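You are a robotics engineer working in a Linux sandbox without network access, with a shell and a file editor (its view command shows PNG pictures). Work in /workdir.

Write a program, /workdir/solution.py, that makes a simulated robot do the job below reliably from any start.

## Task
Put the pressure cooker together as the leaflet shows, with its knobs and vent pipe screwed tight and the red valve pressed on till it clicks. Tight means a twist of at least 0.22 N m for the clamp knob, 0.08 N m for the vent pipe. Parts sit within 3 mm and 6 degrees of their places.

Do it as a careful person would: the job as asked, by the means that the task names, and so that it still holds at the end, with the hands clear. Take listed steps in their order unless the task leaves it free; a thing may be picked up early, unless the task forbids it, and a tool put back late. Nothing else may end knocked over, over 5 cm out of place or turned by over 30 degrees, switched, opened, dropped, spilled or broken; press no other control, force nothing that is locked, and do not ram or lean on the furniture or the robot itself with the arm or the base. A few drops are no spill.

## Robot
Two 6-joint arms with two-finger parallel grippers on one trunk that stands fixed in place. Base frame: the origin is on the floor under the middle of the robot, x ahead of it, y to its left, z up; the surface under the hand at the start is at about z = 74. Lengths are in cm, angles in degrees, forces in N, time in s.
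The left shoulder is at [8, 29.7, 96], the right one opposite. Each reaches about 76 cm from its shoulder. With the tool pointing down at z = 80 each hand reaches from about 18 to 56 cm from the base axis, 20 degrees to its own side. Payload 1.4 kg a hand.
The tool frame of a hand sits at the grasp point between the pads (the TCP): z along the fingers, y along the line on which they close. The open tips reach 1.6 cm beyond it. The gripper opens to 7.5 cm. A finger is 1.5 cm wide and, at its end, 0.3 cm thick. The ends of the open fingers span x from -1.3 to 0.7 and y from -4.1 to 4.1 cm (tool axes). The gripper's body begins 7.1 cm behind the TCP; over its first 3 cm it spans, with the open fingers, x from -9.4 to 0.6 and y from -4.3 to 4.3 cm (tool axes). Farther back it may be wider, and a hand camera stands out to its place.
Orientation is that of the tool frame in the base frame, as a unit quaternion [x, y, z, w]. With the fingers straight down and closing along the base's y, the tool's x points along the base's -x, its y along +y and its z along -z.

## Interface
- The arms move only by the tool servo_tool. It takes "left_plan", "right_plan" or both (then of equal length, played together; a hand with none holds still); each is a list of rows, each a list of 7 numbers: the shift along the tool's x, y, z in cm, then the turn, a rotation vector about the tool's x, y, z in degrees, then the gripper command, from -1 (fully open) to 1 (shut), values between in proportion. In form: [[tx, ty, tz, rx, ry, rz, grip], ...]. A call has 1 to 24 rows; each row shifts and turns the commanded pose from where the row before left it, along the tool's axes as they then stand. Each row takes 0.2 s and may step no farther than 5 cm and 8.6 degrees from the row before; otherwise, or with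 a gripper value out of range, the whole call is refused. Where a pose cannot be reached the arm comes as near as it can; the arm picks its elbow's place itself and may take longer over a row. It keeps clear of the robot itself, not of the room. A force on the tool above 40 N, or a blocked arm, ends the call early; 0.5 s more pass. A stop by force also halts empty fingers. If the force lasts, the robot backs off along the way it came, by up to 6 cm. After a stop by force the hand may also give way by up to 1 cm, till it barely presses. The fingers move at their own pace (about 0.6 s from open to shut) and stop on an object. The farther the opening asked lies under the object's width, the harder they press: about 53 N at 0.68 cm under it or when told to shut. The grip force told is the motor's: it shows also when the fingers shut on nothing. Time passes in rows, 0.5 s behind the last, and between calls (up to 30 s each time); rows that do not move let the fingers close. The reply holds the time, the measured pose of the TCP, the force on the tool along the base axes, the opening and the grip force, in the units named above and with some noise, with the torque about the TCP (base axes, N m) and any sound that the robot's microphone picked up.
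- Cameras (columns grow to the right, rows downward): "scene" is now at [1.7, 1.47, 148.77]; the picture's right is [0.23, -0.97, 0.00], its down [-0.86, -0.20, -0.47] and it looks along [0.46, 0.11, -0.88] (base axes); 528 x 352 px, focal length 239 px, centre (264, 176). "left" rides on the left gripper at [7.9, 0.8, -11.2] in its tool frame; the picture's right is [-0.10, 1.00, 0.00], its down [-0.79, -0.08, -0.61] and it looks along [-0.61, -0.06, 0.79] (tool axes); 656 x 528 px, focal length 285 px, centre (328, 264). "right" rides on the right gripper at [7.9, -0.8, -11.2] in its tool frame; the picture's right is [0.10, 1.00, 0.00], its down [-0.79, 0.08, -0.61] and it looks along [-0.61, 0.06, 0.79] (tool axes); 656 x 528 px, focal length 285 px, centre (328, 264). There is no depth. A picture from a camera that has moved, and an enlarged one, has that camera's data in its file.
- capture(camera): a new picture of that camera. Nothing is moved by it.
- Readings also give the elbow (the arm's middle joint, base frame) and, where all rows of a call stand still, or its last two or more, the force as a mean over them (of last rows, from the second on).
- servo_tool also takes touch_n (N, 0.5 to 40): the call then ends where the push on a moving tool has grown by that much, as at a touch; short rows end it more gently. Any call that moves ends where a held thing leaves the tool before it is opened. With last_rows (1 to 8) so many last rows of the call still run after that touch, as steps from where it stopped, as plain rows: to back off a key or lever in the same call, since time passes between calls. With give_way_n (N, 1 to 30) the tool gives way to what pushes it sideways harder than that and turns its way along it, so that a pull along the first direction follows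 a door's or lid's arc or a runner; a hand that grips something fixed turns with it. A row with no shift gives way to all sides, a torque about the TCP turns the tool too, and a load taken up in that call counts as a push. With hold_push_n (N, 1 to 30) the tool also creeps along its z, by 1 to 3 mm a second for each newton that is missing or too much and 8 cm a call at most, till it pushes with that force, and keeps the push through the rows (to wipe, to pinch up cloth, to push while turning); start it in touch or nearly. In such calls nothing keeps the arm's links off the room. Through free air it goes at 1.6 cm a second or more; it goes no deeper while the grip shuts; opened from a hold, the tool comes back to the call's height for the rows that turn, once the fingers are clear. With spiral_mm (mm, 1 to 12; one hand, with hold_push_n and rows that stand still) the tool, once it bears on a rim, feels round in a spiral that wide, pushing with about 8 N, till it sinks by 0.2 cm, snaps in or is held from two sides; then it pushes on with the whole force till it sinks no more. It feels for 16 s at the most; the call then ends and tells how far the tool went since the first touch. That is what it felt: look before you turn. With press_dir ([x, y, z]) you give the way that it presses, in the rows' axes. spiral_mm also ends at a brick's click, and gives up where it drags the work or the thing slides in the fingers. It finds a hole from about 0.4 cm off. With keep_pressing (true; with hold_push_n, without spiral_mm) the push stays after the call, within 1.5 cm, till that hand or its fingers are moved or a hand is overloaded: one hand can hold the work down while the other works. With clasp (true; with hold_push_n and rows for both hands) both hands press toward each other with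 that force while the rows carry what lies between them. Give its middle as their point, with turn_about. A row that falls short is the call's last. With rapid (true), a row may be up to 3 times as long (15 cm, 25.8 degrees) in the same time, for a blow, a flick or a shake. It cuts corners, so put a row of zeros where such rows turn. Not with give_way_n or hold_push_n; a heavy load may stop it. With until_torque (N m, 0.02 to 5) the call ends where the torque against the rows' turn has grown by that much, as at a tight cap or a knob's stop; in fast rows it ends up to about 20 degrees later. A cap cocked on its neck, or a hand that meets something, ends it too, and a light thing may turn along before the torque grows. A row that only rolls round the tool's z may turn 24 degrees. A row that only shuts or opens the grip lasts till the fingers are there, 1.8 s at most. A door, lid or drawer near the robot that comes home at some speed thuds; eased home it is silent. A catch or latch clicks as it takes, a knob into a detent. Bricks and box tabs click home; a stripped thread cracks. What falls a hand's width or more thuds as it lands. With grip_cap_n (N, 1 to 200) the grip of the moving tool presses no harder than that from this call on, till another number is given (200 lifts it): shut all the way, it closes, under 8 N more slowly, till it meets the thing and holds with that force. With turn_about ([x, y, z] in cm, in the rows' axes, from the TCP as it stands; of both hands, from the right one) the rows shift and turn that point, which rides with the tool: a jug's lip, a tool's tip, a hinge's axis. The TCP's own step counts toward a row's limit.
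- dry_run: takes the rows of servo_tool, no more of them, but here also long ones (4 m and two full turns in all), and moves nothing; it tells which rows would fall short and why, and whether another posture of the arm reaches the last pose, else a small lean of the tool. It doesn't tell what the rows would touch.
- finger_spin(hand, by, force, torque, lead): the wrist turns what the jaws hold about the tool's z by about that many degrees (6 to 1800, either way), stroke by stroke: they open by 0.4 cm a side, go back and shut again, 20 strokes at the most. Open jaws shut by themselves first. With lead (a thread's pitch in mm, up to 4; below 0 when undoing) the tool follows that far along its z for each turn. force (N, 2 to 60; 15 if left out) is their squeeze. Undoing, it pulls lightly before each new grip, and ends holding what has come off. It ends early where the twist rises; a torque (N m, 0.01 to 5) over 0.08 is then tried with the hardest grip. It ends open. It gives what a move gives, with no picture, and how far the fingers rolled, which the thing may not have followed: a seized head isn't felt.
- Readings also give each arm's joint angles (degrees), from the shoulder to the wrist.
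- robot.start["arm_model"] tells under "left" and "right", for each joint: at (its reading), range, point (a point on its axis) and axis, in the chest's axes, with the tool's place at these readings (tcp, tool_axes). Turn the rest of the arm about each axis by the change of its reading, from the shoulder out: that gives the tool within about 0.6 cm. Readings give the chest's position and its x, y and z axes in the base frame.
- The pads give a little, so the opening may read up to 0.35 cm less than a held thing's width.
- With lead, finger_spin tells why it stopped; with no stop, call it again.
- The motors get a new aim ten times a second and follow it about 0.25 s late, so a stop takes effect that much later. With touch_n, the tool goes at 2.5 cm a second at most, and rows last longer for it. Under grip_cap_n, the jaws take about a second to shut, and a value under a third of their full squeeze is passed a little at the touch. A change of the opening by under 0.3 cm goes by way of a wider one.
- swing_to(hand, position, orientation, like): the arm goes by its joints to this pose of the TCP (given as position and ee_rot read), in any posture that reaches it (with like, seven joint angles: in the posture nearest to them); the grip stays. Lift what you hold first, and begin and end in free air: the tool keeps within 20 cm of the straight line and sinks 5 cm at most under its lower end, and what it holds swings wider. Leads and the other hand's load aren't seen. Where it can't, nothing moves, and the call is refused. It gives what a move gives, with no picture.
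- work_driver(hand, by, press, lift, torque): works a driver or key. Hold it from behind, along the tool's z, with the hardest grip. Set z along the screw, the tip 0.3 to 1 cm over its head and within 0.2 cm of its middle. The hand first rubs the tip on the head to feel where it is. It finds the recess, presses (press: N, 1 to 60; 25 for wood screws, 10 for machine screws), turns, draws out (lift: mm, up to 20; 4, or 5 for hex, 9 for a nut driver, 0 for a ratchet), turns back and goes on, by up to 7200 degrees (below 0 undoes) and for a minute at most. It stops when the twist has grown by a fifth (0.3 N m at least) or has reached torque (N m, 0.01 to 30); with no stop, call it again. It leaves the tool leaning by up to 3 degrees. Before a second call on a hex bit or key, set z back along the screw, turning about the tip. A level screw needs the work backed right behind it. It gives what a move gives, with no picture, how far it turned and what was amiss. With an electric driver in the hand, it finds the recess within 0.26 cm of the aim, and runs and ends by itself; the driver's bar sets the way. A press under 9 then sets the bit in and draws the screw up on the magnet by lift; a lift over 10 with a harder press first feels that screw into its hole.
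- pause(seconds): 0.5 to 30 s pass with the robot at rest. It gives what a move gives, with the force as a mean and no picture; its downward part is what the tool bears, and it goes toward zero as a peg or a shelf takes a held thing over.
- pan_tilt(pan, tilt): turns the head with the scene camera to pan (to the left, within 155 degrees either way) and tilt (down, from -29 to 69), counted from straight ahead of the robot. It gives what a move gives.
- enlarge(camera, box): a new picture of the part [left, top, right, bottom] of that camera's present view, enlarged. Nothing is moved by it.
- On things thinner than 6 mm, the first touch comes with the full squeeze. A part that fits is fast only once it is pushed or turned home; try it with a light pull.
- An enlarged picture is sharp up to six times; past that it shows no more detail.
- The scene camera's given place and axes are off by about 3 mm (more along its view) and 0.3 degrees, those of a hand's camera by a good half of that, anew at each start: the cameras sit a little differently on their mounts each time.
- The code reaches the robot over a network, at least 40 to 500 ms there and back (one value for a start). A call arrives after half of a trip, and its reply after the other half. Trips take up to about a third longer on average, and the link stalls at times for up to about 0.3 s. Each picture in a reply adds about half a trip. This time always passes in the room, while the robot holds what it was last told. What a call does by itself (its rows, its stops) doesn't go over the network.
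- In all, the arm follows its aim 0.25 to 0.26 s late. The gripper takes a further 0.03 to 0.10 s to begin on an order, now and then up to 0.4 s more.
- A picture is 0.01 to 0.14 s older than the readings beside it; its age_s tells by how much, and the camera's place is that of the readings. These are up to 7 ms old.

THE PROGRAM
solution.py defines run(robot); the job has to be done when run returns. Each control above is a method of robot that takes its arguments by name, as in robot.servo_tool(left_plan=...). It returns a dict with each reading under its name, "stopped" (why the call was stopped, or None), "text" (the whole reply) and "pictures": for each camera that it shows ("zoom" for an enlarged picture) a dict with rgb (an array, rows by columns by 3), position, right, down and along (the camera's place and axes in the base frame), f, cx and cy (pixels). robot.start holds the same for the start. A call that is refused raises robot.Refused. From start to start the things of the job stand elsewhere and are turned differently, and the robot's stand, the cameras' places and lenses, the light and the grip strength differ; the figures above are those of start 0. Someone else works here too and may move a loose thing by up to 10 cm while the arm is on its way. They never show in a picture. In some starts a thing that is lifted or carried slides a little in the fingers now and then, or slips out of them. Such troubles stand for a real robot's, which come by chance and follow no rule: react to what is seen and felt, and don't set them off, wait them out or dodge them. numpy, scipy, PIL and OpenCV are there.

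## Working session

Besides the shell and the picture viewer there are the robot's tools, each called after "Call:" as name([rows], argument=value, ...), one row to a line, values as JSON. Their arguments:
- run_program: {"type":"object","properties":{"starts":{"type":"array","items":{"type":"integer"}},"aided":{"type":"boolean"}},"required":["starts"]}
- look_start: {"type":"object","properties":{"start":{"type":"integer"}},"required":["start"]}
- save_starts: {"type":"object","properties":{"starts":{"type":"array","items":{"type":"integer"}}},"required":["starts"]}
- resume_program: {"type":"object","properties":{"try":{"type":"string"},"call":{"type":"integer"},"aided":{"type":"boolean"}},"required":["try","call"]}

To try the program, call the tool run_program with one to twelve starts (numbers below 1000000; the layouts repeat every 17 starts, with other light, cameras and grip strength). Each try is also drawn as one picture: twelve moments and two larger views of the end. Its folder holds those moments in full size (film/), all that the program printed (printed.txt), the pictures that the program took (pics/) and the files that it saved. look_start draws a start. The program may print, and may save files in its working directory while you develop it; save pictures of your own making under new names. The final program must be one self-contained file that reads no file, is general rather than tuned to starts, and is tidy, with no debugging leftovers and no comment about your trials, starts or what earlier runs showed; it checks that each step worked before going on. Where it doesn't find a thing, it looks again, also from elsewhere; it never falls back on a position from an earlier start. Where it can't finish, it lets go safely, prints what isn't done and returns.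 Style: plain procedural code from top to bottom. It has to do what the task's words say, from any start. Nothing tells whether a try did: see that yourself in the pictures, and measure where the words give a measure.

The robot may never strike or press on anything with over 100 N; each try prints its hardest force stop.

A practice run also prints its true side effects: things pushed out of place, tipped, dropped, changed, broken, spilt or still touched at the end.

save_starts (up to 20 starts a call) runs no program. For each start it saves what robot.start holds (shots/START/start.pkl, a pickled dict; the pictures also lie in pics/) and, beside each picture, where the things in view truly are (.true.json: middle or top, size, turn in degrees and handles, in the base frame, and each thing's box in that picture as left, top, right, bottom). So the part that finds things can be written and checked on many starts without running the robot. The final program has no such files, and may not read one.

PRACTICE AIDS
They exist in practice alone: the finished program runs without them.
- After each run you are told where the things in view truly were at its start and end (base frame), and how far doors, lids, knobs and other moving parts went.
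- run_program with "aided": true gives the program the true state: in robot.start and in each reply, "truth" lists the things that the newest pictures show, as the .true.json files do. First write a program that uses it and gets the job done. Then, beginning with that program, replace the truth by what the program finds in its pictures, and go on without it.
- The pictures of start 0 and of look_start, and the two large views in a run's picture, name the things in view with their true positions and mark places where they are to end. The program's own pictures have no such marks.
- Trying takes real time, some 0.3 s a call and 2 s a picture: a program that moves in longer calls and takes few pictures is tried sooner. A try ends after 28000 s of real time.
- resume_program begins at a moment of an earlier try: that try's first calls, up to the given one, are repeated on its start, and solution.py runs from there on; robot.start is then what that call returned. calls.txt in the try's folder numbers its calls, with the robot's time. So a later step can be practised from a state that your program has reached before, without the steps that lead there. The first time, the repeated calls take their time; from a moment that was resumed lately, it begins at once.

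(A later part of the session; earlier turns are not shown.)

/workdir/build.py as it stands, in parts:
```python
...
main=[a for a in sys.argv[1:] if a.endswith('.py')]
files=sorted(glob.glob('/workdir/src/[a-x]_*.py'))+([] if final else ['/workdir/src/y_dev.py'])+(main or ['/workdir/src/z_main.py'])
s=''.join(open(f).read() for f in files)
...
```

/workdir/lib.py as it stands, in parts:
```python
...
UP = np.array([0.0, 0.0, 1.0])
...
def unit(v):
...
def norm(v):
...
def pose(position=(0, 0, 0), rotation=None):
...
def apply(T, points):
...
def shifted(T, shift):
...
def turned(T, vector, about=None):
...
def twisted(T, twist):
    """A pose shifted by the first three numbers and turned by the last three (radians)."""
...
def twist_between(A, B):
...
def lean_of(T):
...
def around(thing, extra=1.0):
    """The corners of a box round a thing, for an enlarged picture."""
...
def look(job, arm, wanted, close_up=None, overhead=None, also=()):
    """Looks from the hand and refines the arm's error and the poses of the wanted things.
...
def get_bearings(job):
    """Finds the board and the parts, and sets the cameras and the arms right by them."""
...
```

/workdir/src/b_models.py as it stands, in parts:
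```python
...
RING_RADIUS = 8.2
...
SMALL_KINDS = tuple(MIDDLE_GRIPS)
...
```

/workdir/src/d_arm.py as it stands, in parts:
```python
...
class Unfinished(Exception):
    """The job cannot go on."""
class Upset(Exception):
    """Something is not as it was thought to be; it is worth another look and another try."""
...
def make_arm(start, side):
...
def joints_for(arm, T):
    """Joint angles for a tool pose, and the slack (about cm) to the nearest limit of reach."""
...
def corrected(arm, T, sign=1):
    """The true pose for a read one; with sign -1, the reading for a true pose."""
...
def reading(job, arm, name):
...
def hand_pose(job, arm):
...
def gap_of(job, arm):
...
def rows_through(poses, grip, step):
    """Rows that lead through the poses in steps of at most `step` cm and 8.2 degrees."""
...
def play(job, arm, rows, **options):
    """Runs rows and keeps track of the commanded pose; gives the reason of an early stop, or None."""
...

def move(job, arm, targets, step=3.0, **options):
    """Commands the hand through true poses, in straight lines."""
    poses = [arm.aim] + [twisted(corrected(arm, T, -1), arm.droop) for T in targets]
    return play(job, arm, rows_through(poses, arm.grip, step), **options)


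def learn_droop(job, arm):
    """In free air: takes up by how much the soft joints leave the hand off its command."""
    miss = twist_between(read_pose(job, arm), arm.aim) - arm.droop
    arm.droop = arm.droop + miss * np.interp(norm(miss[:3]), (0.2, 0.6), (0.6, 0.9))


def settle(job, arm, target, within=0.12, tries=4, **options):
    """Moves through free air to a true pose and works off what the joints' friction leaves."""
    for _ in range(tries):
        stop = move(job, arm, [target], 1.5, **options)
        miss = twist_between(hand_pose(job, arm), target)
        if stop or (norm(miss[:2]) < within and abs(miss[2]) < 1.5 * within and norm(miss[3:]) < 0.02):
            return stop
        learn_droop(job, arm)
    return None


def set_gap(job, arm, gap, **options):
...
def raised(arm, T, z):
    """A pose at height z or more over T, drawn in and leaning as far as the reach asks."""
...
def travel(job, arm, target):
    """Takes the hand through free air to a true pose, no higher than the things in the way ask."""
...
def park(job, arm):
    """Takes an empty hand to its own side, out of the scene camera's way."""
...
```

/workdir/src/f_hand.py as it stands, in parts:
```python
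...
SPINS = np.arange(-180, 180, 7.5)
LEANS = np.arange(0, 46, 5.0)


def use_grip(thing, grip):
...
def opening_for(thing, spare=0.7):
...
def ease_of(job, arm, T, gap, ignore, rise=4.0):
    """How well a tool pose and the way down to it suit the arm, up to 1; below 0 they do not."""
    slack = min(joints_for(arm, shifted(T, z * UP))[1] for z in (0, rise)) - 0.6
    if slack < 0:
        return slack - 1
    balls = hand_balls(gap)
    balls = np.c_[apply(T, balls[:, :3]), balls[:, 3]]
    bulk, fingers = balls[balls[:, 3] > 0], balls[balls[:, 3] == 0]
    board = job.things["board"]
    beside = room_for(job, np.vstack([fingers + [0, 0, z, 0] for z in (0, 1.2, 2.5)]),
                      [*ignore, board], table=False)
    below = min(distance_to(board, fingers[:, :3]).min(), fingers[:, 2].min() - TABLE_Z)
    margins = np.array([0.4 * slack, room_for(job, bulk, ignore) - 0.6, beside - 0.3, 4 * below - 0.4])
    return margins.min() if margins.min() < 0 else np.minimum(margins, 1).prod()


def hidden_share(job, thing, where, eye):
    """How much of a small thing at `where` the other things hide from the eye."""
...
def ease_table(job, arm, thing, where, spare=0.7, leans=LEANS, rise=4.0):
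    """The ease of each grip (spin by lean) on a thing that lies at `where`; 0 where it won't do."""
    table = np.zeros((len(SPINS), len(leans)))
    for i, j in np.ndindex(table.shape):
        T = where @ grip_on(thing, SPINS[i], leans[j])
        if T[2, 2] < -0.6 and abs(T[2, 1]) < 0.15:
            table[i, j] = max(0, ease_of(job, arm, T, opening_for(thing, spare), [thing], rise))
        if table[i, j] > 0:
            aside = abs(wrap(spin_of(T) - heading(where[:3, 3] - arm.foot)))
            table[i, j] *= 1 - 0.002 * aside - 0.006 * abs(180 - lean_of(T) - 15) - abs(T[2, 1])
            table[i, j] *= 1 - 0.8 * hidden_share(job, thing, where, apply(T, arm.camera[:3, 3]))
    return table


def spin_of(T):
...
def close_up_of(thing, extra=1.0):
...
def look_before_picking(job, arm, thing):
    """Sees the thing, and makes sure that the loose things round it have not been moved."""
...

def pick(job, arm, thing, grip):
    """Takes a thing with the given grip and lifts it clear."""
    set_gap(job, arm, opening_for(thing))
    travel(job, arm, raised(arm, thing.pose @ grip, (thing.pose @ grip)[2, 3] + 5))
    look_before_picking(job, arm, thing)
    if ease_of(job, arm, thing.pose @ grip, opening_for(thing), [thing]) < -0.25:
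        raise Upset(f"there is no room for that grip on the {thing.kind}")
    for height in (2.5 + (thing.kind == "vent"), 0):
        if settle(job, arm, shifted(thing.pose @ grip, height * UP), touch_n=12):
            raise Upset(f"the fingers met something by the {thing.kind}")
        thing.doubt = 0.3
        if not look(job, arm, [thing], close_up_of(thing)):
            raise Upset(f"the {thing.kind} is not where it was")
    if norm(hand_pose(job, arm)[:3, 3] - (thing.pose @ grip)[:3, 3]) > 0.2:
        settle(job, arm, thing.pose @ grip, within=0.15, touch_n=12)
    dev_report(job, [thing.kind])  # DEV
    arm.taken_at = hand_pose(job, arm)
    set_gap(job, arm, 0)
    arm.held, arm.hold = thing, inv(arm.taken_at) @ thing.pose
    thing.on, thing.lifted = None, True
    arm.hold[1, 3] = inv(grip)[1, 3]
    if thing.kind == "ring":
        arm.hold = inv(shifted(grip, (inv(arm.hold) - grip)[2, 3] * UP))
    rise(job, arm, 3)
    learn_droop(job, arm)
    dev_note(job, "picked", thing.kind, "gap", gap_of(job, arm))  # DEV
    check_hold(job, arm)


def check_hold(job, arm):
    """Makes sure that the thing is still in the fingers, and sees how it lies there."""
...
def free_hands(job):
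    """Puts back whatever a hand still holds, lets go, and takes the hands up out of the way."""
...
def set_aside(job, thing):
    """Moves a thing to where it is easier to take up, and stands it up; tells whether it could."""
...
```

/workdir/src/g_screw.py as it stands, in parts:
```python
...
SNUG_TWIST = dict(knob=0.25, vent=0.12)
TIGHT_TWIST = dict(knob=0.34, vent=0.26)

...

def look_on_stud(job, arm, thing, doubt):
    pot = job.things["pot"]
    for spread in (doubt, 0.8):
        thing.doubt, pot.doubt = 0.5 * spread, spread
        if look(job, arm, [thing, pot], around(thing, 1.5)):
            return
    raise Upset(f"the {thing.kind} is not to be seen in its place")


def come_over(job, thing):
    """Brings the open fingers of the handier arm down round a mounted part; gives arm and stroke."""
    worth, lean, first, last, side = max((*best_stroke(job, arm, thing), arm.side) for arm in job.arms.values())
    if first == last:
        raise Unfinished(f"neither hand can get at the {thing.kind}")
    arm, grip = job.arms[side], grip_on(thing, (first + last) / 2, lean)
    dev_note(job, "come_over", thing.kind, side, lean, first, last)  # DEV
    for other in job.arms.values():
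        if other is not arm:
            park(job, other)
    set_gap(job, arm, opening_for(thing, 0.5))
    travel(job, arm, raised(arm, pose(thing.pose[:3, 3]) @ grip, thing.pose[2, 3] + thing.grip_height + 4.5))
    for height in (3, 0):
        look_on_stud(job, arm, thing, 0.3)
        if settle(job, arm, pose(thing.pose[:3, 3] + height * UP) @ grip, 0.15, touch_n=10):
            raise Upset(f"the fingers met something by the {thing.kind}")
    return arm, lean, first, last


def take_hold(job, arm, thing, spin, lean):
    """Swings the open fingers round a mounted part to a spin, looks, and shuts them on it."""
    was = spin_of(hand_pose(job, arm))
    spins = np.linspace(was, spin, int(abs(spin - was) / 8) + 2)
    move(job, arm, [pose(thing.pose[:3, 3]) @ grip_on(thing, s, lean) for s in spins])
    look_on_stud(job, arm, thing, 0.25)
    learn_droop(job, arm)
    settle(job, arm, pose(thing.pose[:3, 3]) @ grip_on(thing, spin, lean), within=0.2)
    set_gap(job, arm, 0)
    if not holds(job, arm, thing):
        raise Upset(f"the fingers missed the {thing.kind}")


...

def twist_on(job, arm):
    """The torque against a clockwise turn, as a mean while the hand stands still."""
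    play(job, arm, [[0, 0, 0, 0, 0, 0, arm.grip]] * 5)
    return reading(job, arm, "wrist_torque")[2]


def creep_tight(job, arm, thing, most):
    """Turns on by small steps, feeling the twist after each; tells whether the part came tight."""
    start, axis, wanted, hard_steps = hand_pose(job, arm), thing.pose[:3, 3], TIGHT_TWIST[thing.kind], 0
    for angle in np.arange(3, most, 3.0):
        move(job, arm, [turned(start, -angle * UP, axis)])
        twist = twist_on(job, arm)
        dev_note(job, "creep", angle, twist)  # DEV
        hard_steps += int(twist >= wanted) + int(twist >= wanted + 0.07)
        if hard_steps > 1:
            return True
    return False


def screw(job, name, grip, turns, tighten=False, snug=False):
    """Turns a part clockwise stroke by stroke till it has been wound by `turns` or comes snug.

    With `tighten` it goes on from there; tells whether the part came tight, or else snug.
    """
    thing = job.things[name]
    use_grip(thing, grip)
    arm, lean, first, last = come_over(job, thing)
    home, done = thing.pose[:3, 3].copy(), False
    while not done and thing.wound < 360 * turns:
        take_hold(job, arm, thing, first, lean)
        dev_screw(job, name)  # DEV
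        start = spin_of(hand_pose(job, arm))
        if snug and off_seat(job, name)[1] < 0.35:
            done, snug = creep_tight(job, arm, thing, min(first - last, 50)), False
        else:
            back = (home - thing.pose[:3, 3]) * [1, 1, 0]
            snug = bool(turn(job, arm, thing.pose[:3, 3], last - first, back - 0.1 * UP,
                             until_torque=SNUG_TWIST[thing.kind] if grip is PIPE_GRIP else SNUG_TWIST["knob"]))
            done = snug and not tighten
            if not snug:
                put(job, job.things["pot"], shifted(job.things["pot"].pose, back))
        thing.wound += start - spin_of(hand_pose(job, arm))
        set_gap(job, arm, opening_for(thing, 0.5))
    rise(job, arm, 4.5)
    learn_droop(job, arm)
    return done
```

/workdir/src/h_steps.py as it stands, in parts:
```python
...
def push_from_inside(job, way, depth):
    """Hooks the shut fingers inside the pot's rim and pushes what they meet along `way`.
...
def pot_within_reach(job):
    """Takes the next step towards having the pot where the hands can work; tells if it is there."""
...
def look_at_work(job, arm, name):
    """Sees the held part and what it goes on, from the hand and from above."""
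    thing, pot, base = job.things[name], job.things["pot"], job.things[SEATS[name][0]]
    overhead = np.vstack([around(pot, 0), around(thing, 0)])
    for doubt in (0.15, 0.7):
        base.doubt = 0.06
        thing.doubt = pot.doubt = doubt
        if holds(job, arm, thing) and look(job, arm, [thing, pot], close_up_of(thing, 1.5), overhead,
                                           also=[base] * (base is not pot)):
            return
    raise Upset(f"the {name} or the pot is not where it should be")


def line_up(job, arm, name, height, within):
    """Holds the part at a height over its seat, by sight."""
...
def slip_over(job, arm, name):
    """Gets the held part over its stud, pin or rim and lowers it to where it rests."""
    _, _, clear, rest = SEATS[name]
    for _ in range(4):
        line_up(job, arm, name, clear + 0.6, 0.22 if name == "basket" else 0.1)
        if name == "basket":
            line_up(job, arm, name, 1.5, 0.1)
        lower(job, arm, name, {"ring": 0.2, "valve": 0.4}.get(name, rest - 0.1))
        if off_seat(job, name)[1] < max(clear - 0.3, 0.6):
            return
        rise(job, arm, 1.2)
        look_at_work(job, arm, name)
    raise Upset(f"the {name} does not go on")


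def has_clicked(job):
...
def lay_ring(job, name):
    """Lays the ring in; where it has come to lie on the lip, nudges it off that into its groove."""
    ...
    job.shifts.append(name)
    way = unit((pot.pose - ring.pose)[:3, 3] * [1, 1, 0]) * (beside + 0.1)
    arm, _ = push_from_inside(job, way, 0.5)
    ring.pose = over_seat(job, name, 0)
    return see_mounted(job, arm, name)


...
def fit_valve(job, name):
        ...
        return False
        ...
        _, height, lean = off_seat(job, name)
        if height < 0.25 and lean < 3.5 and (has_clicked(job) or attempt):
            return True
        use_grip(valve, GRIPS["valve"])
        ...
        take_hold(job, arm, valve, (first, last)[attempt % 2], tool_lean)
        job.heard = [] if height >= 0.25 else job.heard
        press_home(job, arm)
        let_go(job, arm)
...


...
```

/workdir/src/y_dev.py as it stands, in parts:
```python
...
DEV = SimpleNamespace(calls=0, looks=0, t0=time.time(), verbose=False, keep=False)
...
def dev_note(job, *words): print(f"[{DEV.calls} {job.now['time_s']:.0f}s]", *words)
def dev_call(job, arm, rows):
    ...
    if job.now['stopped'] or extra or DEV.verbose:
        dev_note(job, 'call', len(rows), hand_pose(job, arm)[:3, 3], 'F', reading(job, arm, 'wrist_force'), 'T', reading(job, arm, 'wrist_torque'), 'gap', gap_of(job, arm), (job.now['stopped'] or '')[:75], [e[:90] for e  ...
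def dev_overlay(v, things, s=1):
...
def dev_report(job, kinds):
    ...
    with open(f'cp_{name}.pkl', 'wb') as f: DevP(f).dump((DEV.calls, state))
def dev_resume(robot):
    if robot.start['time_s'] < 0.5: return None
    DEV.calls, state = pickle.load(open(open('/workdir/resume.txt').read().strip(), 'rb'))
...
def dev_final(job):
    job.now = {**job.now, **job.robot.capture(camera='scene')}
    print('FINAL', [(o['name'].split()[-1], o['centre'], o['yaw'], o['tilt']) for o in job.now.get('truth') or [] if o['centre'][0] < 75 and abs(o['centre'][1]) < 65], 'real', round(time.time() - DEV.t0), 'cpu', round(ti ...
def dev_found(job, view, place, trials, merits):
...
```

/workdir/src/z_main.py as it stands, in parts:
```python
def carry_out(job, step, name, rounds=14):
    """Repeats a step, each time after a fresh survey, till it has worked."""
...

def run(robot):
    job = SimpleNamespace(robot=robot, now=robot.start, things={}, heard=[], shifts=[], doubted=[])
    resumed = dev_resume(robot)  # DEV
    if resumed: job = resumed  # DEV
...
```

```bash
cd /workdir; cat > ed.py <<'E'
def sub(p,a,b,n=1):
    p='/workdir/src/'+p; s=open(p).read(); assert s.count(a)>=1,(p,a); assert n==0 or s.count(a)==1,('many',p,a); open(p,'w').write(s.replace(a,b))
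def swap(p,first,nxt,new):
    p='/workdir/src/'+p; s=open(p).read(); i=s.index(first); j=s.index(nxt,i+1) if nxt else len(s); open(p,'w').write(s[:i]+new+s[j:])
E
python3 - <<'E'
from ed import *
swap('d_arm.py','def move(','def learn_droop','''def move(job, arm, targets, step=3.0, dwell=0, **options):
    """Commands the hand through true poses, in straight lines, then to rest for `dwell` rows."""
    poses = [arm.aim] + [twisted(corrected(arm, T, -1), arm.droop) for T in targets]
    rows = rows_through(poses, arm.grip, step) + [[0, 0, 0, 0, 0, 0, arm.grip]] * dwell
    return play(job, arm, rows, **options)


''')
sub('d_arm.py','''        if stop or (norm(miss[:2]) < within and abs(miss[2]) < 1.5 * within and norm(miss[3:]) < 0.02):
            return stop
''','''        there = norm(miss[:2]) < within and abs(miss[2]) < 1.5 * within and norm(miss[3:]) < 0.02
        if stop or there or "out of reach" in job.now["text"]:
            return stop
''')
sub('f_hand.py','''    slack = min(joints_for(arm, shifted(T, z * UP))[1] for z in (0, rise)) - 0.6
    if slack < 0:
        return slack - 1
''','''    slack = joints_for(arm, T)[1]
    if slack > 0:
        read = corrected(arm, T, -1)
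        slack = min(joints_for(arm, shifted(read, z * UP))[1] for z in (0, rise)) - 0.6
    if slack <= 0:
        return slack - 1
''')
sub('f_hand.py','''            table[i, j] *= 1 - 0.8 * hidden_share(job, thing, where, apply(T, arm.camera[:3, 3]))
''','''            table[i, j] *= 1 - 0.8 * hidden_share(job, thing, where, apply(T, arm.camera[:3, 3]))
            table[i, j] *= 0.6 ** sum(side == arm.side and norm(twist_between(T, tried) / TRIED_SPAN) < 1
                                      for side, tried in job.tried)
''')
sub('f_hand.py','''LEANS = np.arange(0, 46, 5.0)
''','''LEANS = np.arange(0, 46, 5.0)
TRIED_SPAN = np.array([3, 3, 3, 0.5, 0.5, 0.5])   # grips this near (cm, radians) to a failed one count less
''')
swap('f_hand.py','def pick(','    dev_report(job, [thing.kind])','''def pick(job, arm, thing, grip):
    """Takes a thing with the given grip and lifts it clear."""
    job.tried.append((arm.side, thing.pose @ grip))
    set_gap(job, arm, opening_for(thing))
    travel(job, arm, raised(arm, thing.pose @ grip, (thing.pose @ grip)[2, 3] + 5))
    look_before_picking(job, arm, thing)
    if ease_of(job, arm, thing.pose @ grip, opening_for(thing), [thing]) < -0.25:
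        raise Upset(f"there is no room for that grip on the {thing.kind}")
    for height in (2.5 + (thing.kind == "vent"), 0):
        if settle(job, arm, shifted(thing.pose @ grip, height * UP), 0.12 + 0.03 * height, touch_n=12):
            raise Upset(f"the fingers met something by the {thing.kind}")
        thing.doubt = 0.3
        if not look(job, arm, [thing], close_up_of(thing) if height else None):
            raise Upset(f"the {thing.kind} is not where it was")
    if norm((hand_pose(job, arm) - thing.pose @ grip)[:3, 3]) > 0.2:
        settle(job, arm, thing.pose @ grip, 0.15, touch_n=12)
    if norm((hand_pose(job, arm) - thing.pose @ grip)[:3, 3]) > 0.6:
        raise Upset(f"the hand does not get to the {thing.kind}")
''')
sub('f_hand.py','''    dev_note(job, "picked", thing.kind, "gap", gap_of(job, arm))  # DEV
    check_hold(job, arm)
''','''    dev_note(job, "picked", thing.kind, "gap", gap_of(job, arm))  # DEV
    check_hold(job, arm)
    job.tried.pop()
''')
sub('z_main.py',"shifts=[], doubted=[])","shifts=[], doubted=[], tried=[])")
swap('g_screw.py','def twist_on','def screw','''def creep_tight(job, arm, thing, most):
    """Turns on by small steps, feeling the twist after each; tells whether the part came tight."""
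    start, axis, wanted = hand_pose(job, arm), thing.pose[:3, 3], TIGHT_TWIST[thing.kind]
    angle, twist, hard_steps = 0, 0.0, 0
    while angle < most and hard_steps < 2:
        angle += 6 if angle and twist < wanted - 0.15 else 3
        move(job, arm, [turned(start, -angle * UP, axis)], dwell=3)
        twist = reading(job, arm, "wrist_torque")[2]
        dev_note(job, "creep", angle, twist)  # DEV
        hard_steps += int(twist >= wanted) + int(twist >= wanted + 0.07)
    return hard_steps > 1


''')
sub('g_screw.py',"min(first - last, 50)","min(first - last, 75)")
sub('g_screw.py',"knob=0.34, vent=0.26","knob=0.35, vent=0.26")
sub('g_screw.py','''def look_on_stud(job, arm, thing, doubt):
    pot = job.things["pot"]
    for spread in (doubt, 0.8):
        thing.doubt, pot.doubt = 0.5 * spread, spread
        if look(job, arm, [thing, pot], around(thing, 1.5)):
            return
''','''def look_on_stud(job, arm, thing):
    pot = job.things["pot"]
    for doubt, close_up in ((0.25, None), (0.8, around(thing, 1.5))):
        thing.doubt, pot.doubt = 0.5 * doubt, doubt
        if look(job, arm, [thing, pot], close_up):
            return
''')
sub('g_screw.py',"look_on_stud(job, arm, thing, 0.3)","look_on_stud(job, arm, thing)")
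sub('g_screw.py',"look_on_stud(job, arm, thing, 0.25)","look_on_stud(job, arm, thing)")
sub('h_steps.py','''    for doubt in (0.15, 0.7):
        base.doubt = 0.06
        thing.doubt = pot.doubt = doubt
''','''    for doubt in (0.15, 0.7):
        base.doubt, thing.doubt = 0.06, doubt
        pot.doubt = 0.001 if name == "ring" and doubt < 0.5 else doubt
''')
sub('h_steps.py','''"""Sees the held part and what it goes on, from the hand and from above."""''','''"""Sees the held part and what it goes on, from the hand and from above.

    The ring hides so much of the rim that the pot is better known from earlier looks.
    """''')
sub('h_steps.py',"line_up(job, arm, name, 1.5, 0.1)","line_up(job, arm, name, 0.8, 0.09)")
sub('h_steps.py','''    way = unit((pot.pose - ring.pose)[:3, 3] * [1, 1, 0]) * (beside + 0.1)
    arm, _ = push_from_inside(job, way, 0.5)
''','''    downhill = (pot.pose - ring.pose)[:3, 3] + RING_RADIUS * ring.pose[:3, 2]
    arm, _ = push_from_inside(job, unit(downhill * [1, 1, 0]) * (beside + 0.4), 0.5)
''')
sub('h_steps.py','''        if height < 0.25 and lean < 3.5 and (has_clicked(job) or attempt):
''','''        if lean < 4.5 and (height < 0.42 if has_clicked(job) else attempt and height < 0.25):
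''')
sub('h_steps.py','''        job.heard = [] if height >= 0.25 else job.heard
''','''        job.heard = job.heard if height < 0.42 else []
''')
sub('y_dev.py','def dev_resume(robot):\n','''class DevRobot:
    def __init__(s, robot): s.robot, s.start, s.Refused = robot, robot.start, robot.Refused; DEV.spent = {}
    def __getattr__(s, name):
        def call(**k):
            t = time.time(); out = getattr(s.robot, name)(**k)
            n, total = DEV.spent.get(name, (0, 0)); DEV.spent[name] = (n + 1, round(total + time.time() - t, 1))
            return out
        return call
def dev_resume(robot):
''')
sub('y_dev.py',"'cpu', round(time.process_time()))","'cpu', round(time.process_time()), getattr(DEV, 'spent', ''))")
sub('z_main.py',"def run(robot):\n","def run(robot):\n    robot = DevRobot(robot)  # DEV\n")
sub('y_dev.py',"[e[:90] for","[e[10:24] + e[60:150] if 'reach' in e else e[:90] for")
E
cat > exp/odd.py <<'E'


def run(robot):
    """Only the start of the job: pot drawn, then every odd small part stood up."""
    robot = DevRobot(robot)
    job = SimpleNamespace(robot=robot, now=robot.start, things={}, heard=[], shifts=[], doubted=[], tried=[])
    job.arms = {side: make_arm(robot.start, side) for side in ("left", "right")}
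    get_bearings(job)
    def stand(job, name):
        thing = job.things[name]
        if lean_of(thing.pose) < 6: return True
        dev_report(job, [thing.kind])
        if not set_aside(job, thing): raise Unfinished('no plan ' + name)
        return False
    try:
        carry_out(job, lambda job, name: pot_within_reach(job), 'pot', 8)
        for name, thing in job.things.items():
            if thing.kind in SMALL_KINDS and (lean_of(thing.pose) > 6 or not thing.found):
                carry_out(job, stand, name, 6)
    except (Unfinished, Upset) as e: print('STOP', e)
    free_hands(job)
    for arm in job.arms.values(): park(job, arm)
    dev_final(job)
E
python3 build.py --lib; timeout 300 python3 exp/t_plan.py 6 | tail -8; python3 build.py exp/odd.py
```

```text
2106 lines
   plan valve left 0.94 0.15 lean 5.0 yaw 8 to 0 best there 0.15
   plan valve right 0.0 0.0 lean 5.0 yaw -180 to -180 best there 0.04
   plan weight left 0.53 0.0 lean 0.0 yaw -22 to -180 best there 0.81
   plan weight right 0.69 0.0 lean 0.0 yaw 172 to -180 best there 0.71
   set_aside weight right 0.87 from tilt 0 to [33.  -4.4 75.2] tilt 0 yaw -83 tool [  0.    0.  172.5] [ 0.  0. 90.]
   plan weight left 0.94 0.81 lean 25.0 yaw -53 to -23 best there 0.81
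The cooker is assembled.
   calls 427 cpu 43 robot s 795
2079 lines
```

Call:
run_program(starts=[1,7,10,11,12,14], aided=true)

```text
start 1: the program crashed; ended at 40 s after 23 calls; force stops 0; side effects: none; picture: runs/028_start1/film.png
truly, at the start (base frame, cm): pressure cooker pot middle [55.0, -12.6, 81.5], turned -90.0 degrees; steamer basket middle [44.0, -34.6, 79.1], turned -90.0 degrees; sealing ring middle [60.5, -46.6, 76.4], turned -90.0 degrees; pressure cooker lid middle [59.5, 15.9, 77.9], turned -90.0 degrees; pressure weight middle [33.9, 10.5, 75.4], turned -47.0 degrees; clamp knob middle [34.8, 18.0, 75.5], turned 47.0 degrees; clamp knob middle [47.5, 30.7, 75.4], turned -179.0 degrees; vent pipe middle [36.8, 2.4, 77.2], turned -43.0 degrees; safety valve middle [34.0, 26.9, 75.0], turned -29.0 degrees
truly, at the end (base frame, cm): pressure cooker pot middle [55.0, -12.6, 81.5], turned -90.0 degrees; steamer basket middle [44.0, -34.6, 79.1], turned -90.0 degrees; sealing ring middle [60.5, -46.6, 76.4], turned -90.0 degrees; pressure cooker lid middle [59.5, 15.9, 77.9], turned -90.0 degrees; pressure weight middle [33.9, 10.5, 75.4], turned -47.0 degrees; clamp knob middle [34.8, 18.0, 75.5], turned 47.0 degrees; clamp knob middle [47.5, 30.7, 75.4], turned -179.0 degrees; vent pipe middle [36.8, 2.4, 77.2], turned -43.0 degrees; safety valve middle [34.0, 26.9, 75.0], turned -29.0 degrees; serving tray middle [2.1, 67.9, 75.0], turned 0.0 degrees
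[0 0s] travel [ 12.    55.   101.01] via 0 lack 0.0
[1 4s] travel [ 12.   -55.   101.01] via 0 lack 0.0
[12 8s] cand [47.74 31.06] knob 22 0.84/58 tilt 10 margin 2 | weight 9 0.58/66 tilt 81 margin 0
[13 8s] cand [33.94 26.86] valve 18 0.78/54 tilt 0 margin 4
[14 8s] cand [36.94  2.46] vent 20 0.85/51 tilt 1 margin 16
[15 8s] cand [34.14 10.46] knob 11 0.62/62 tilt 88 margin 1 | weight 32 0.83/83 tilt 0 margin 13
[16 8s] cand [30.94 44.26] knob 10 0.61/59 tilt 36 margin 1 | weight 4 0.50/78 tilt 96 margin 5
[17 8s] cand [35.14 18.06] knob 25 0.84/63 tilt 10 margin 9 | weight 7 0.53/85 tilt 0 margin 1
[17 8s] SURVEY board:52.9,-14.1,75.2 pot:55.3,-12.7,75.2y-1 basket:44.1,-34.7,75.1 ring:60.5,-46.7,76.0 lid:59.7,15.9,75.6y-0 left knob:35.3,18.2,74.2/10 right knob:47.9,30.7,74.2/10 vent pipe:36.9,2.4,75.2 valve:34.4,27.2,74.0 weight:34.2,10.5,74.0
[17 8s] travel [ 42.  22. 102.] via 0 lack 0.0
[19 27s] look OK 2 hand [-0.06 -0.    0.13] [ 0.58 -0.11  2.77] board:0.78/148 pot:0.84/144 basket:0.82/96 ring:0.76/82 lid:0.72/234 knob:0.85/28 vent:0.84/34 weight:0.85/28 pot (55.22, -12.66, -0.3)
[19 27s] travel [ 12.    55.   101.01] via 0 lack 0.0
[20 32s] travel [ 42. -22. 102.] via 0 lack 0.0
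[22 35s] look OK 3 hand [-0.25 -0.18 -0.25] [ 1.41  1.54 -2.51] board:0.83/120 pot:0.82/240 ring:0.85/122 lid:0.77/107 knob:0.86/34 knob:0.78/23 vent:0.83/33 valve:0.81/24 weight:0.82/45 pot (55.22, -12.66, -0.3)
[22 35s] travel [ 12.   -55.   101.01] via 0 lack 0.0
Traceback (most recent call last):
  File "solution.py", line 2072, in run
    carry_out(job, lambda job, name: pot_within_reach(job), 'pot', 8)
    ^^^^^^^^^
NameError: name 'carry_out' is not defined

start 7: the program crashed; ended at 48 s after 22 calls; force stops 0; side effects: none; picture: runs/028_start7/film.png
truly, at the start (base frame, cm): pressure cooker pot middle [62.1, -5.5, 81.5], turned -90.0 degrees; steamer basket middle [47.7, -27.5, 79.1], turned -137.0 degrees; sealing ring middle [67.6, -39.5, 76.4], turned -90.0 degrees; pressure cooker lid middle [66.6, 23.0, 77.9], turned -90.0 degrees; pressure weight middle [41.1, -18.2, 75.4], turned -125.0 degrees; clamp knob middle [46.6, 16.8, 76.5], turned -85.0 degrees; clamp knob middle [53.1, 37.7, 75.5], turned -142.0 degrees; vent pipe middle [50.4, 10.3, 77.2], turned -158.0 degrees; safety valve middle [43.6, 34.7, 76.1], turned 90.0 degrees
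truly, at the end (base frame, cm): pressure cooker pot middle [62.1, -5.5, 81.5], turned -90.0 degrees; steamer basket middle [47.7, -27.5, 79.1], turned -137.0 degrees; sealing ring middle [67.6, -39.5, 76.4], turned -90.0 degrees; pressure cooker lid middle [66.6, 23.0, 77.9], turned -90.0 degrees; pressure weight middle [41.1, -18.2, 75.4], turned -125.0 degrees; clamp knob middle [46.6, 16.8, 76.5], turned -85.0 degrees; clamp knob middle [53.1, 37.7, 75.5], turned -142.0 degrees; vent pipe middle [50.4, 10.3, 77.2], turned -158.0 degrees; safety valve middle [43.6, 34.7, 76.1], turned 90.0 degrees; serving tray middle [9.2, 75.0, 75.0], turned 0.0 degrees
[0 0s] travel [ 11.99  55.01 101.  ] via 0 lack 0.0
[1 4s] travel [ 11.99 -54.99 101.  ] via 0 lack 0.0
[12 8s] cand [52.7 38.2] knob 26 0.82/69 tilt 12 margin 7 | weight 4 0.51/78 tilt 83 margin 2
[13 8s] cand [46.9 17.4] knob 29 0.86/70 tilt 1 margin 14 | weight 3 0.48/76 tilt 177 margin 1
[14 8s] cand [43.3 35.2] valve 22 0.80/61 tilt 0 margin 6
[15 8s] cand [50.1 10.6] vent 18 0.77/57 tilt 1 margin 10
[16 8s] cand [ 40.5 -17.8] knob 12 0.61/73 tilt 87 margin 2 | weight 36 0.83/94 tilt 1 margin 20
[16 8s] SURVEY board:59.3,-6.8,75.2 pot:61.7,-5.2,75.2y-0 basket:47.4,-27.3,75.0 ring:67.2,-39.2,75.8 lid:66.1,23.3,75.3y0 left knob:46.2,17.0,75.2 right knob:52.7,37.8,74.2/12 vent pipe:50.0,10.5,75.2 valve:43.3,35.1,75.2 weight:40.7,-17.9,74.0
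[16 8s] travel [ 42.  22. 102.] via 0 lack 0.0
[18 32s] look OK 3 hand [-0.65  0.66 -0.62] [-1.29  4.64  0.28] board:0.82/156 pot:0.85/106 basket:0.88/90 ring:0.82/47 lid:0.76/217 knob:0.86/37 knob:0.86/47 vent:0.81/25 weight:0.83/30 pot (61.84, -5.21, -0.1)
[18 32s] travel [ 11.99  55.01 101.  ] via 0 lack 0.0
[19 38s] travel [ 42. -22. 102.] via 0 lack 0.0
[21 42s] look OK 3 hand [-0.69  0.19 -0.2 ] [ 2.23  1.38 -2.22] board:0.82/129 pot:0.83/167 basket:0.85/161 ring:0.82/235 lid:0.82/71 knob:0.79/28 knob:0.79/19 vent:0.82/21 valve:0.85/16 weight:0.81/58 pot (61.84, -5.21, -0.1)
[21 42s] travel [ 11.99 -54.99 101.  ] via 0 lack 0.0
Traceback (most recent call last):
  File "solution.py", line 2072, in run
    carry_out(job, lambda job, name: pot_within_reach(job), 'pot', 8)
    ^^^^^^^^^
NameError: name 'carry_out' is not defined

start 10: the program crashed; ended at 39 s after 22 calls; force stops 0; side effects: none; picture: runs/028_start10/film.png
truly, at the start (base frame, cm): pressure cooker pot middle [55.0, 1.6, 81.5], turned -90.0 degrees; steamer basket middle [44.0, -20.4, 79.1], turned -90.0 degrees; sealing ring middle [60.5, -32.4, 76.4], turned -90.0 degrees; pressure cooker lid middle [59.5, 30.1, 77.9], turned -90.0 degrees; pressure weight middle [33.3, 33.0, 75.4], turned -92.0 degrees; clamp knob middle [46.6, 45.0, 75.6], turned 74.0 degrees; clamp knob middle [40.8, 21.7, 76.5], turned 73.0 degrees; vent pipe middle [34.4, 23.0, 76.0], turned -50.0 degrees; safety valve middle [33.9, -10.8, 75.0], turned -8.0 degrees; draining board middle [53.0, -0.4, 75.0], turned -90.0 degrees
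truly, at the end (base frame, cm): pressure cooker pot middle [55.0, 1.6, 81.5], turned -90.0 degrees; steamer basket middle [44.0, -20.4, 79.1], turned -90.0 degrees; sealing ring middle [60.5, -32.4, 76.4], turned -90.0 degrees; pressure cooker lid middle [59.5, 30.1, 77.9], turned -90.0 degrees; pressure weight middle [33.3, 33.0, 75.4], turned -92.0 degrees; clamp knob middle [46.6, 45.0, 75.6], turned 74.0 degrees; clamp knob middle [40.8, 21.7, 76.5], turned 73.0 degrees; vent pipe middle [34.4, 23.0, 76.0], turned -50.0 degrees; safety valve middle [33.9, -10.8, 75.0], turned -8.0 degrees; serving tray middle [2.1, 82.1, 75.0], turned 0.0 degrees
[0 0s] travel [ 12.    55.   101.02] via 0 lack 0.0
[1 4s] travel [ 12.   -55.   101.02] via 0 lack 0.0
[12 9s] cand [ 34.23 -10.67] valve 25 0.85/63 tilt 0 margin 9
[13 9s] cand [42.03 22.13] knob 29 0.84/73 tilt 0 margin 12 | weight 3 0.49/80 tilt 179 margin 4
[14 9s] cand [46.83 44.73] knob 29 0.87/69 tilt 50 margin 19 | weight 13 0.62/78 tilt 89 margin 4
[15 9s] cand [34.63 22.73] vent 26 0.87/62 tilt 1 margin 18
[16 9s] cand [31.63 32.33] knob 9 0.56/81 tilt 86 margin 1 | weight 29 0.83/78 tilt 90 margin 21
[16 9s] SURVEY board:53.6,-0.3,75.2 pot:55.9,1.6,75.2y0 basket:44.9,-20.5,75.2 ring:61.2,-32.4,76.3 lid:60.2,30.1,75.6y0 left knob:47.4,44.2,74.8/50 right knob:41.6,21.8,75.2 vent pipe:35.1,23.1,74.0 valve:34.6,-10.8,74.0 weight:35.4,33.0,75.4/90
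[16 9s] travel [ 42.  22. 102.] via 0 lack 0.0
[18 26s] look OK 2 hand [ 0.28  0.18 -0.27] [-1.05  1.32  2.08] board:0.81/166 pot:0.82/188 basket:0.85/115 ring:0.81/95 lid:0.74/309 knob:0.86/22 valve:0.78/28 pot (55.78, 1.64, 0.1)
[18 26s] travel [ 12.    55.   101.02] via 0 lack 0.0
[19 30s] travel [ 42. -22. 102.] via 0 lack 0.0
[21 34s] look OK 3 hand [0.44 0.2  0.18] [-0.78 -3.05  3.54] board:0.86/142 pot:0.83/172 basket:0.86/153 ring:0.83/218 lid:0.82/75 knob:0.84/22 knob:0.86/27 vent:0.83/26 valve:0.86/21 weight:0.85/23 pot (55.78, 1.64, 0.1)
[21 34s] travel [ 12.   -55.   101.02] via 0 lack 0.0
Traceback (most recent call last):
  File "solution.py", line 2072, in run
    carry_out(job, lambda job, name: pot_within_reach(job), 'pot', 8)
    ^^^^^^^^^
NameError: name 'carry_out' is not defined

start 11: the program crashed; ended at 49 s after 22 calls; force stops 0; side effects: none; picture: runs/028_start11/film.png
truly, at the start (base frame, cm): pressure cooker pot middle [48.0, 8.6, 81.5], turned -90.0 degrees; steamer basket middle [37.0, -13.4, 79.1], turned -90.0 degrees; sealing ring middle [53.5, -25.4, 76.4], turned -90.0 degrees; pressure cooker lid middle [52.5, 37.1, 77.9], turned -90.0 degrees; pressure weight middle [29.3, 25.7, 76.6], turned -44.0 degrees; clamp knob middle [34.0, 57.7, 75.3], turned 145.0 degrees; clamp knob middle [40.4, 53.7, 75.3], turned -130.0 degrees; vent pipe middle [27.5, 14.4, 76.0], turned -44.0 degrees; safety valve middle [27.7, 45.4, 75.0], turned 166.0 degrees; draining board middle [46.0, 6.6, 75.0], turned -90.0 degrees
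truly, at the end (base frame, cm): pressure cooker pot middle [48.0, 8.6, 81.5], turned -90.0 degrees; steamer basket middle [37.0, -13.4, 79.1], turned -90.0 degrees; sealing ring middle [53.5, -25.4, 76.4], turned -90.0 degrees; pressure cooker lid middle [52.5, 37.1, 77.9], turned -90.0 degrees; pressure weight middle [29.3, 25.7, 76.6], turned -44.0 degrees; clamp knob middle [34.0, 57.7, 75.3], turned 145.0 degrees; clamp knob middle [40.4, 53.7, 75.3], turned -130.0 degrees; vent pipe middle [27.5, 14.4, 76.0], turned -44.0 degrees; safety valve middle [27.7, 45.4, 75.0], turned 166.0 degrees
[0 0s] travel [ 12.    55.   101.02] via 0 lack 0.0
[1 3s] travel [ 12.   -55.   101.02] via 0 lack 0.0
[12 8s] cand [33.68 56.17] knob 30 0.79/90 tilt 179 margin 11 | weight 14 0.61/84 tilt 5 margin 1
[13 8s] cand [27.68 44.37] valve 20 0.79/59 tilt 1 margin 5
[14 8s] cand [40.28 52.57] knob 24 0.82/63 tilt 1 margin 5 | weight 6 0.54/72 tilt 76 margin 2
[15 8s] cand [27.48 13.77] vent 20 0.83/52 tilt 0 margin 16
[16 8s] cand [29.88 25.57] knob 8 0.58/63 tilt 86 margin 3 | weight 30 0.79/88 tilt 0 margin 18
[16 8s] SURVEY board:45.9,6.2,75.2 pot:48.0,8.2,75.2y-0 basket:37.0,-13.7,75.1 ring:53.8,-25.9,75.6 lid:52.7,36.6,75.0y0 left knob:40.6,53.0,74.0 right knob:34.2,56.9,76.6/179 vent pipe:27.7,13.9,74.0 valve:27.9,44.8,74.0 weight:29.5,25.2,75.2
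[16 8s] travel [ 42.  22. 102.] via 0 lack 0.0
[18 34s] look OK 3 hand [-0.12 -0.46  0.23] [-1.46 -0.73 -0.16] board:0.78/144 pot:0.82/278 basket:0.84/146 ring:0.79/125 lid:0.74/158 pot (48.14, 8.18, 0.1)
[18 34s] travel [ 12.    55.   101.02] via 0 lack 0.0
[19 39s] travel [ 42. -22. 102.] via 0 lack 0.0
[21 43s] look OK 2 hand [-0.04 -0.6   0.14] [-0.16 -0.92  2.88] board:0.83/134 pot:0.80/196 basket:0.80/151 ring:0.76/215 lid:0.75/64 knob:0.86/24 pot (48.14, 8.18, 0.1)
[21 43s] travel [ 12.   -55.   101.02] via 0 lack 0.0
Traceback (most recent call last):
  File "solution.py", line 2072, in run
    carry_out(job, lambda job, name: pot_within_reach(job), 'pot', 8)
    ^^^^^^^^^
NameError: name 'carry_out' is not defined

start 12: the program crashed; ended at 42 s after 22 calls; force stops 0; side effects: none; picture: runs/028_start12/film.png
truly, at the start (base frame, cm): pressure cooker pot middle [56.1, 8.4, 81.5], turned -90.0 degrees; steamer basket middle [45.0, -13.6, 79.1], turned -90.0 degrees; sealing ring middle [61.4, -25.7, 76.4], turned -90.0 degrees; pressure cooker lid middle [59.0, 48.3, 77.9], turned -47.0 degrees; pressure weight middle [33.8, 32.4, 75.4], turned -92.0 degrees; clamp knob middle [45.8, 34.4, 76.5], turned -63.0 degrees; clamp knob middle [47.9, 40.1, 76.5], turned -148.0 degrees; vent pipe middle [34.1, 42.2, 75.1], turned 77.0 degrees; safety valve middle [41.7, 18.0, 76.1], turned -90.0 degrees; draining board middle [54.1, 6.4, 75.0], turned -90.0 degrees
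truly, at the end (base frame, cm): pressure cooker pot middle [56.1, 8.4, 81.5], turned -90.0 degrees; steamer basket middle [45.0, -13.6, 79.1], turned -90.0 degrees; sealing ring middle [61.4, -25.7, 76.4], turned -90.0 degrees; pressure cooker lid middle [59.0, 48.3, 77.9], turned -47.0 degrees; pressure weight middle [33.8, 32.4, 75.4], turned -92.0 degrees; clamp knob middle [45.8, 34.4, 76.5], turned -63.0 degrees; clamp knob middle [47.9, 40.1, 76.5], turned -148.0 degrees; vent pipe middle [34.1, 42.2, 75.1], turned 77.0 degrees; safety valve middle [41.7, 18.0, 76.1], turned -90.0 degrees
[0 0s] travel [ 12.01  55.   101.01] via 0 lack 0.0
[1 3s] travel [ 12.01 -55.   101.01] via 0 lack 0.0
[12 9s] cand [41.78 18.65] valve 16 0.77/51 tilt 1 margin 4
[13 9s] cand [48.78 41.45] knob 23 0.85/58 tilt 0 margin 6 | weight 5 0.53/68 tilt 83 margin 0
[14 9s] cand [46.38 35.45] knob 23 0.85/58 tilt 1 margin 7 | weight 4 0.51/66 tilt 177 margin 1
[15 9s] cand [34.78 42.05] vent 20 0.83/52 tilt 90 margin 13
[16 9s] cand [31.78 32.45] knob 18 0.71/68 tilt 86 margin 3 | weight 23 0.82/64 tilt 91 margin 12
[16 9s] SURVEY board:53.8,6.9,75.2 pot:56.2,8.8,75.2y-1 basket:45.0,-13.2,75.1 ring:61.2,-25.4,75.9 lid:59.0,48.7,75.6y43 left knob:45.9,35.0,75.2 right knob:48.1,40.8,75.2 vent pipe:36.1,42.5,75.1/90 valve:41.7,18.6,75.2 weight:35.3,33.0,75.4/91
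[16 9s] travel [ 42.  22. 102.] via 0 lack 0.0
[18 28s] look OK 3 hand [-0.38  0.38  0.32] [-2.86 -0.88  1.77] board:0.79/151 pot:0.81/217 basket:0.85/124 ring:0.77/98 lid:0.65/94 valve:0.83/35 pot (56.15, 8.79, -0.7)
[18 28s] travel [ 12.01  55.   101.01] via 0 lack 0.0
[19 33s] travel [ 42. -22. 102.] via 0 lack 0.0
[21 37s] look OK 3 hand [-0.34  0.21 -0.24] [-1.57 -0.13  1.97] board:0.84/144 pot:0.78/130 basket:0.82/187 ring:0.79/222 lid:0.76/98 knob:0.83/22 knob:0.77/17 vent:0.51/18 valve:0.76/20 weight:0.78/24 pot (56.15, 8.79, -0.7)
[21 37s] travel [ 12.01 -55.   101.01] via 0 lack 0.0
Traceback (most recent call last):
  File "solution.py", line 2072, in run
    carry_out(job, lambda job, name: pot_within_reach(job), 'pot', 8)
    ^^^^^^^^^
NameError: name 'carry_out' is not defined

start 14: the program crashed; ended at 36 s after 22 calls; force stops 0; side effects: none; picture: runs/028_start14/film.png
truly, at the start (base frame, cm): pressure cooker pot middle [62.1, 1.6, 81.5], turned -90.0 degrees; steamer basket middle [47.4, -22.8, 79.1], turned 42.0 degrees; sealing ring middle [67.6, -32.4, 76.4], turned -90.0 degrees; pressure cooker lid middle [66.6, 30.1, 77.9], turned -90.0 degrees; pressure weight middle [43.4, 23.1, 76.6], turned -53.0 degrees; clamp knob middle [43.1, 38.5, 76.5], turned 64.0 degrees; clamp knob middle [49.0, 18.7, 76.5], turned 77.0 degrees; vent pipe middle [52.4, 45.6, 76.0], turned -58.0 degrees; safety valve middle [45.2, 13.6, 76.1], turned 0.0 degrees; draining board middle [60.1, -0.4, 75.0], turned -90.0 degrees
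truly, at the end (base frame, cm): pressure cooker pot middle [62.1, 1.6, 81.5], turned -90.0 degrees; steamer basket middle [47.4, -22.8, 79.1], turned 42.0 degrees; sealing ring middle [67.6, -32.4, 76.4], turned -90.0 degrees; pressure cooker lid middle [66.6, 30.1, 77.9], turned -90.0 degrees; pressure weight middle [43.4, 23.1, 76.6], turned -53.0 degrees; clamp knob middle [43.1, 38.5, 76.5], turned 64.0 degrees; clamp knob middle [49.0, 18.7, 76.5], turned 77.0 degrees; vent pipe middle [52.4, 45.6, 76.0], turned -58.0 degrees; safety valve middle [45.2, 13.6, 76.1], turned 0.0 degrees; serving tray middle [9.2, 82.1, 75.0], turned 0.0 degrees
[0 0s] travel [ 12.    55.   101.01] via 0 lack 0.0
[1 4s] travel [ 12.   -55.   101.01] via 0 lack 0.0
[12 9s] cand [49.6 19.3] knob 26 0.86/63 tilt 1 margin 11 | weight 7 0.55/71 tilt 179 margin 2
[13 9s] cand [45.4 13.9] valve 20 0.82/53 tilt 0 margin 7
[14 9s] cand [43.6 39.3] knob 27 0.85/67 tilt 1 margin 8 | weight 5 0.53/61 tilt 93 margin 0
[15 9s] cand [51.4 45.1] vent 20 0.82/53 tilt 1 margin 6
[16 9s] cand [44.  23.7] knob 5 0.54/64 tilt 86 margin 1 | weight 29 0.79/85 tilt 0 margin 14
[16 9s] SURVEY board:59.8,-0.1,75.2 pot:62.2,1.8,75.2y-0 basket:47.5,-22.7,75.0 ring:67.7,-32.3,75.8 lid:66.5,30.3,75.4y0 left knob:43.2,38.8,75.2 right knob:49.0,19.1,75.2 vent pipe:52.4,46.0,74.0 valve:45.2,13.9,75.2 weight:43.5,23.4,75.2
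[16 9s] travel [ 42.  22. 102.] via 0 lack 0.0
[18 24s] look OK 2 hand [-0.15  0.28  0.12] [-0.09 -0.35  0.18] board:0.79/155 pot:0.83/143 basket:0.87/100 ring:0.80/59 lid:0.74/256 knob:0.85/37 valve:0.75/32 weight:0.83/57 pot (62.21, 1.82, -0.1)
[18 24s] travel [ 12.    55.   101.01] via 0 lack 0.0
[19 28s] travel [ 42. -22. 102.] via 0 lack 0.0
[21 32s] look OK 2 hand [-0.23 -0.05 -0.31] [-0.95  0.48 -1.41] board:0.83/139 pot:0.81/128 basket:0.83/175 ring:0.78/206 lid:0.75/67 knob:0.83/24 knob:0.78/25 vent:0.65/16 valve:0.75/20 weight:0.83/30 pot (62.21, 1.82, -0.1)
[21 32s] travel [ 12.   -55.   101.01] via 0 lack 0.0
Traceback (most recent call last):
  File "solution.py", line 2072, in run
    carry_out(job, lambda job, name: pot_within_reach(job), 'pot', 8)
    ^^^^^^^^^
NameError: name 'carry_out' is not defined
```

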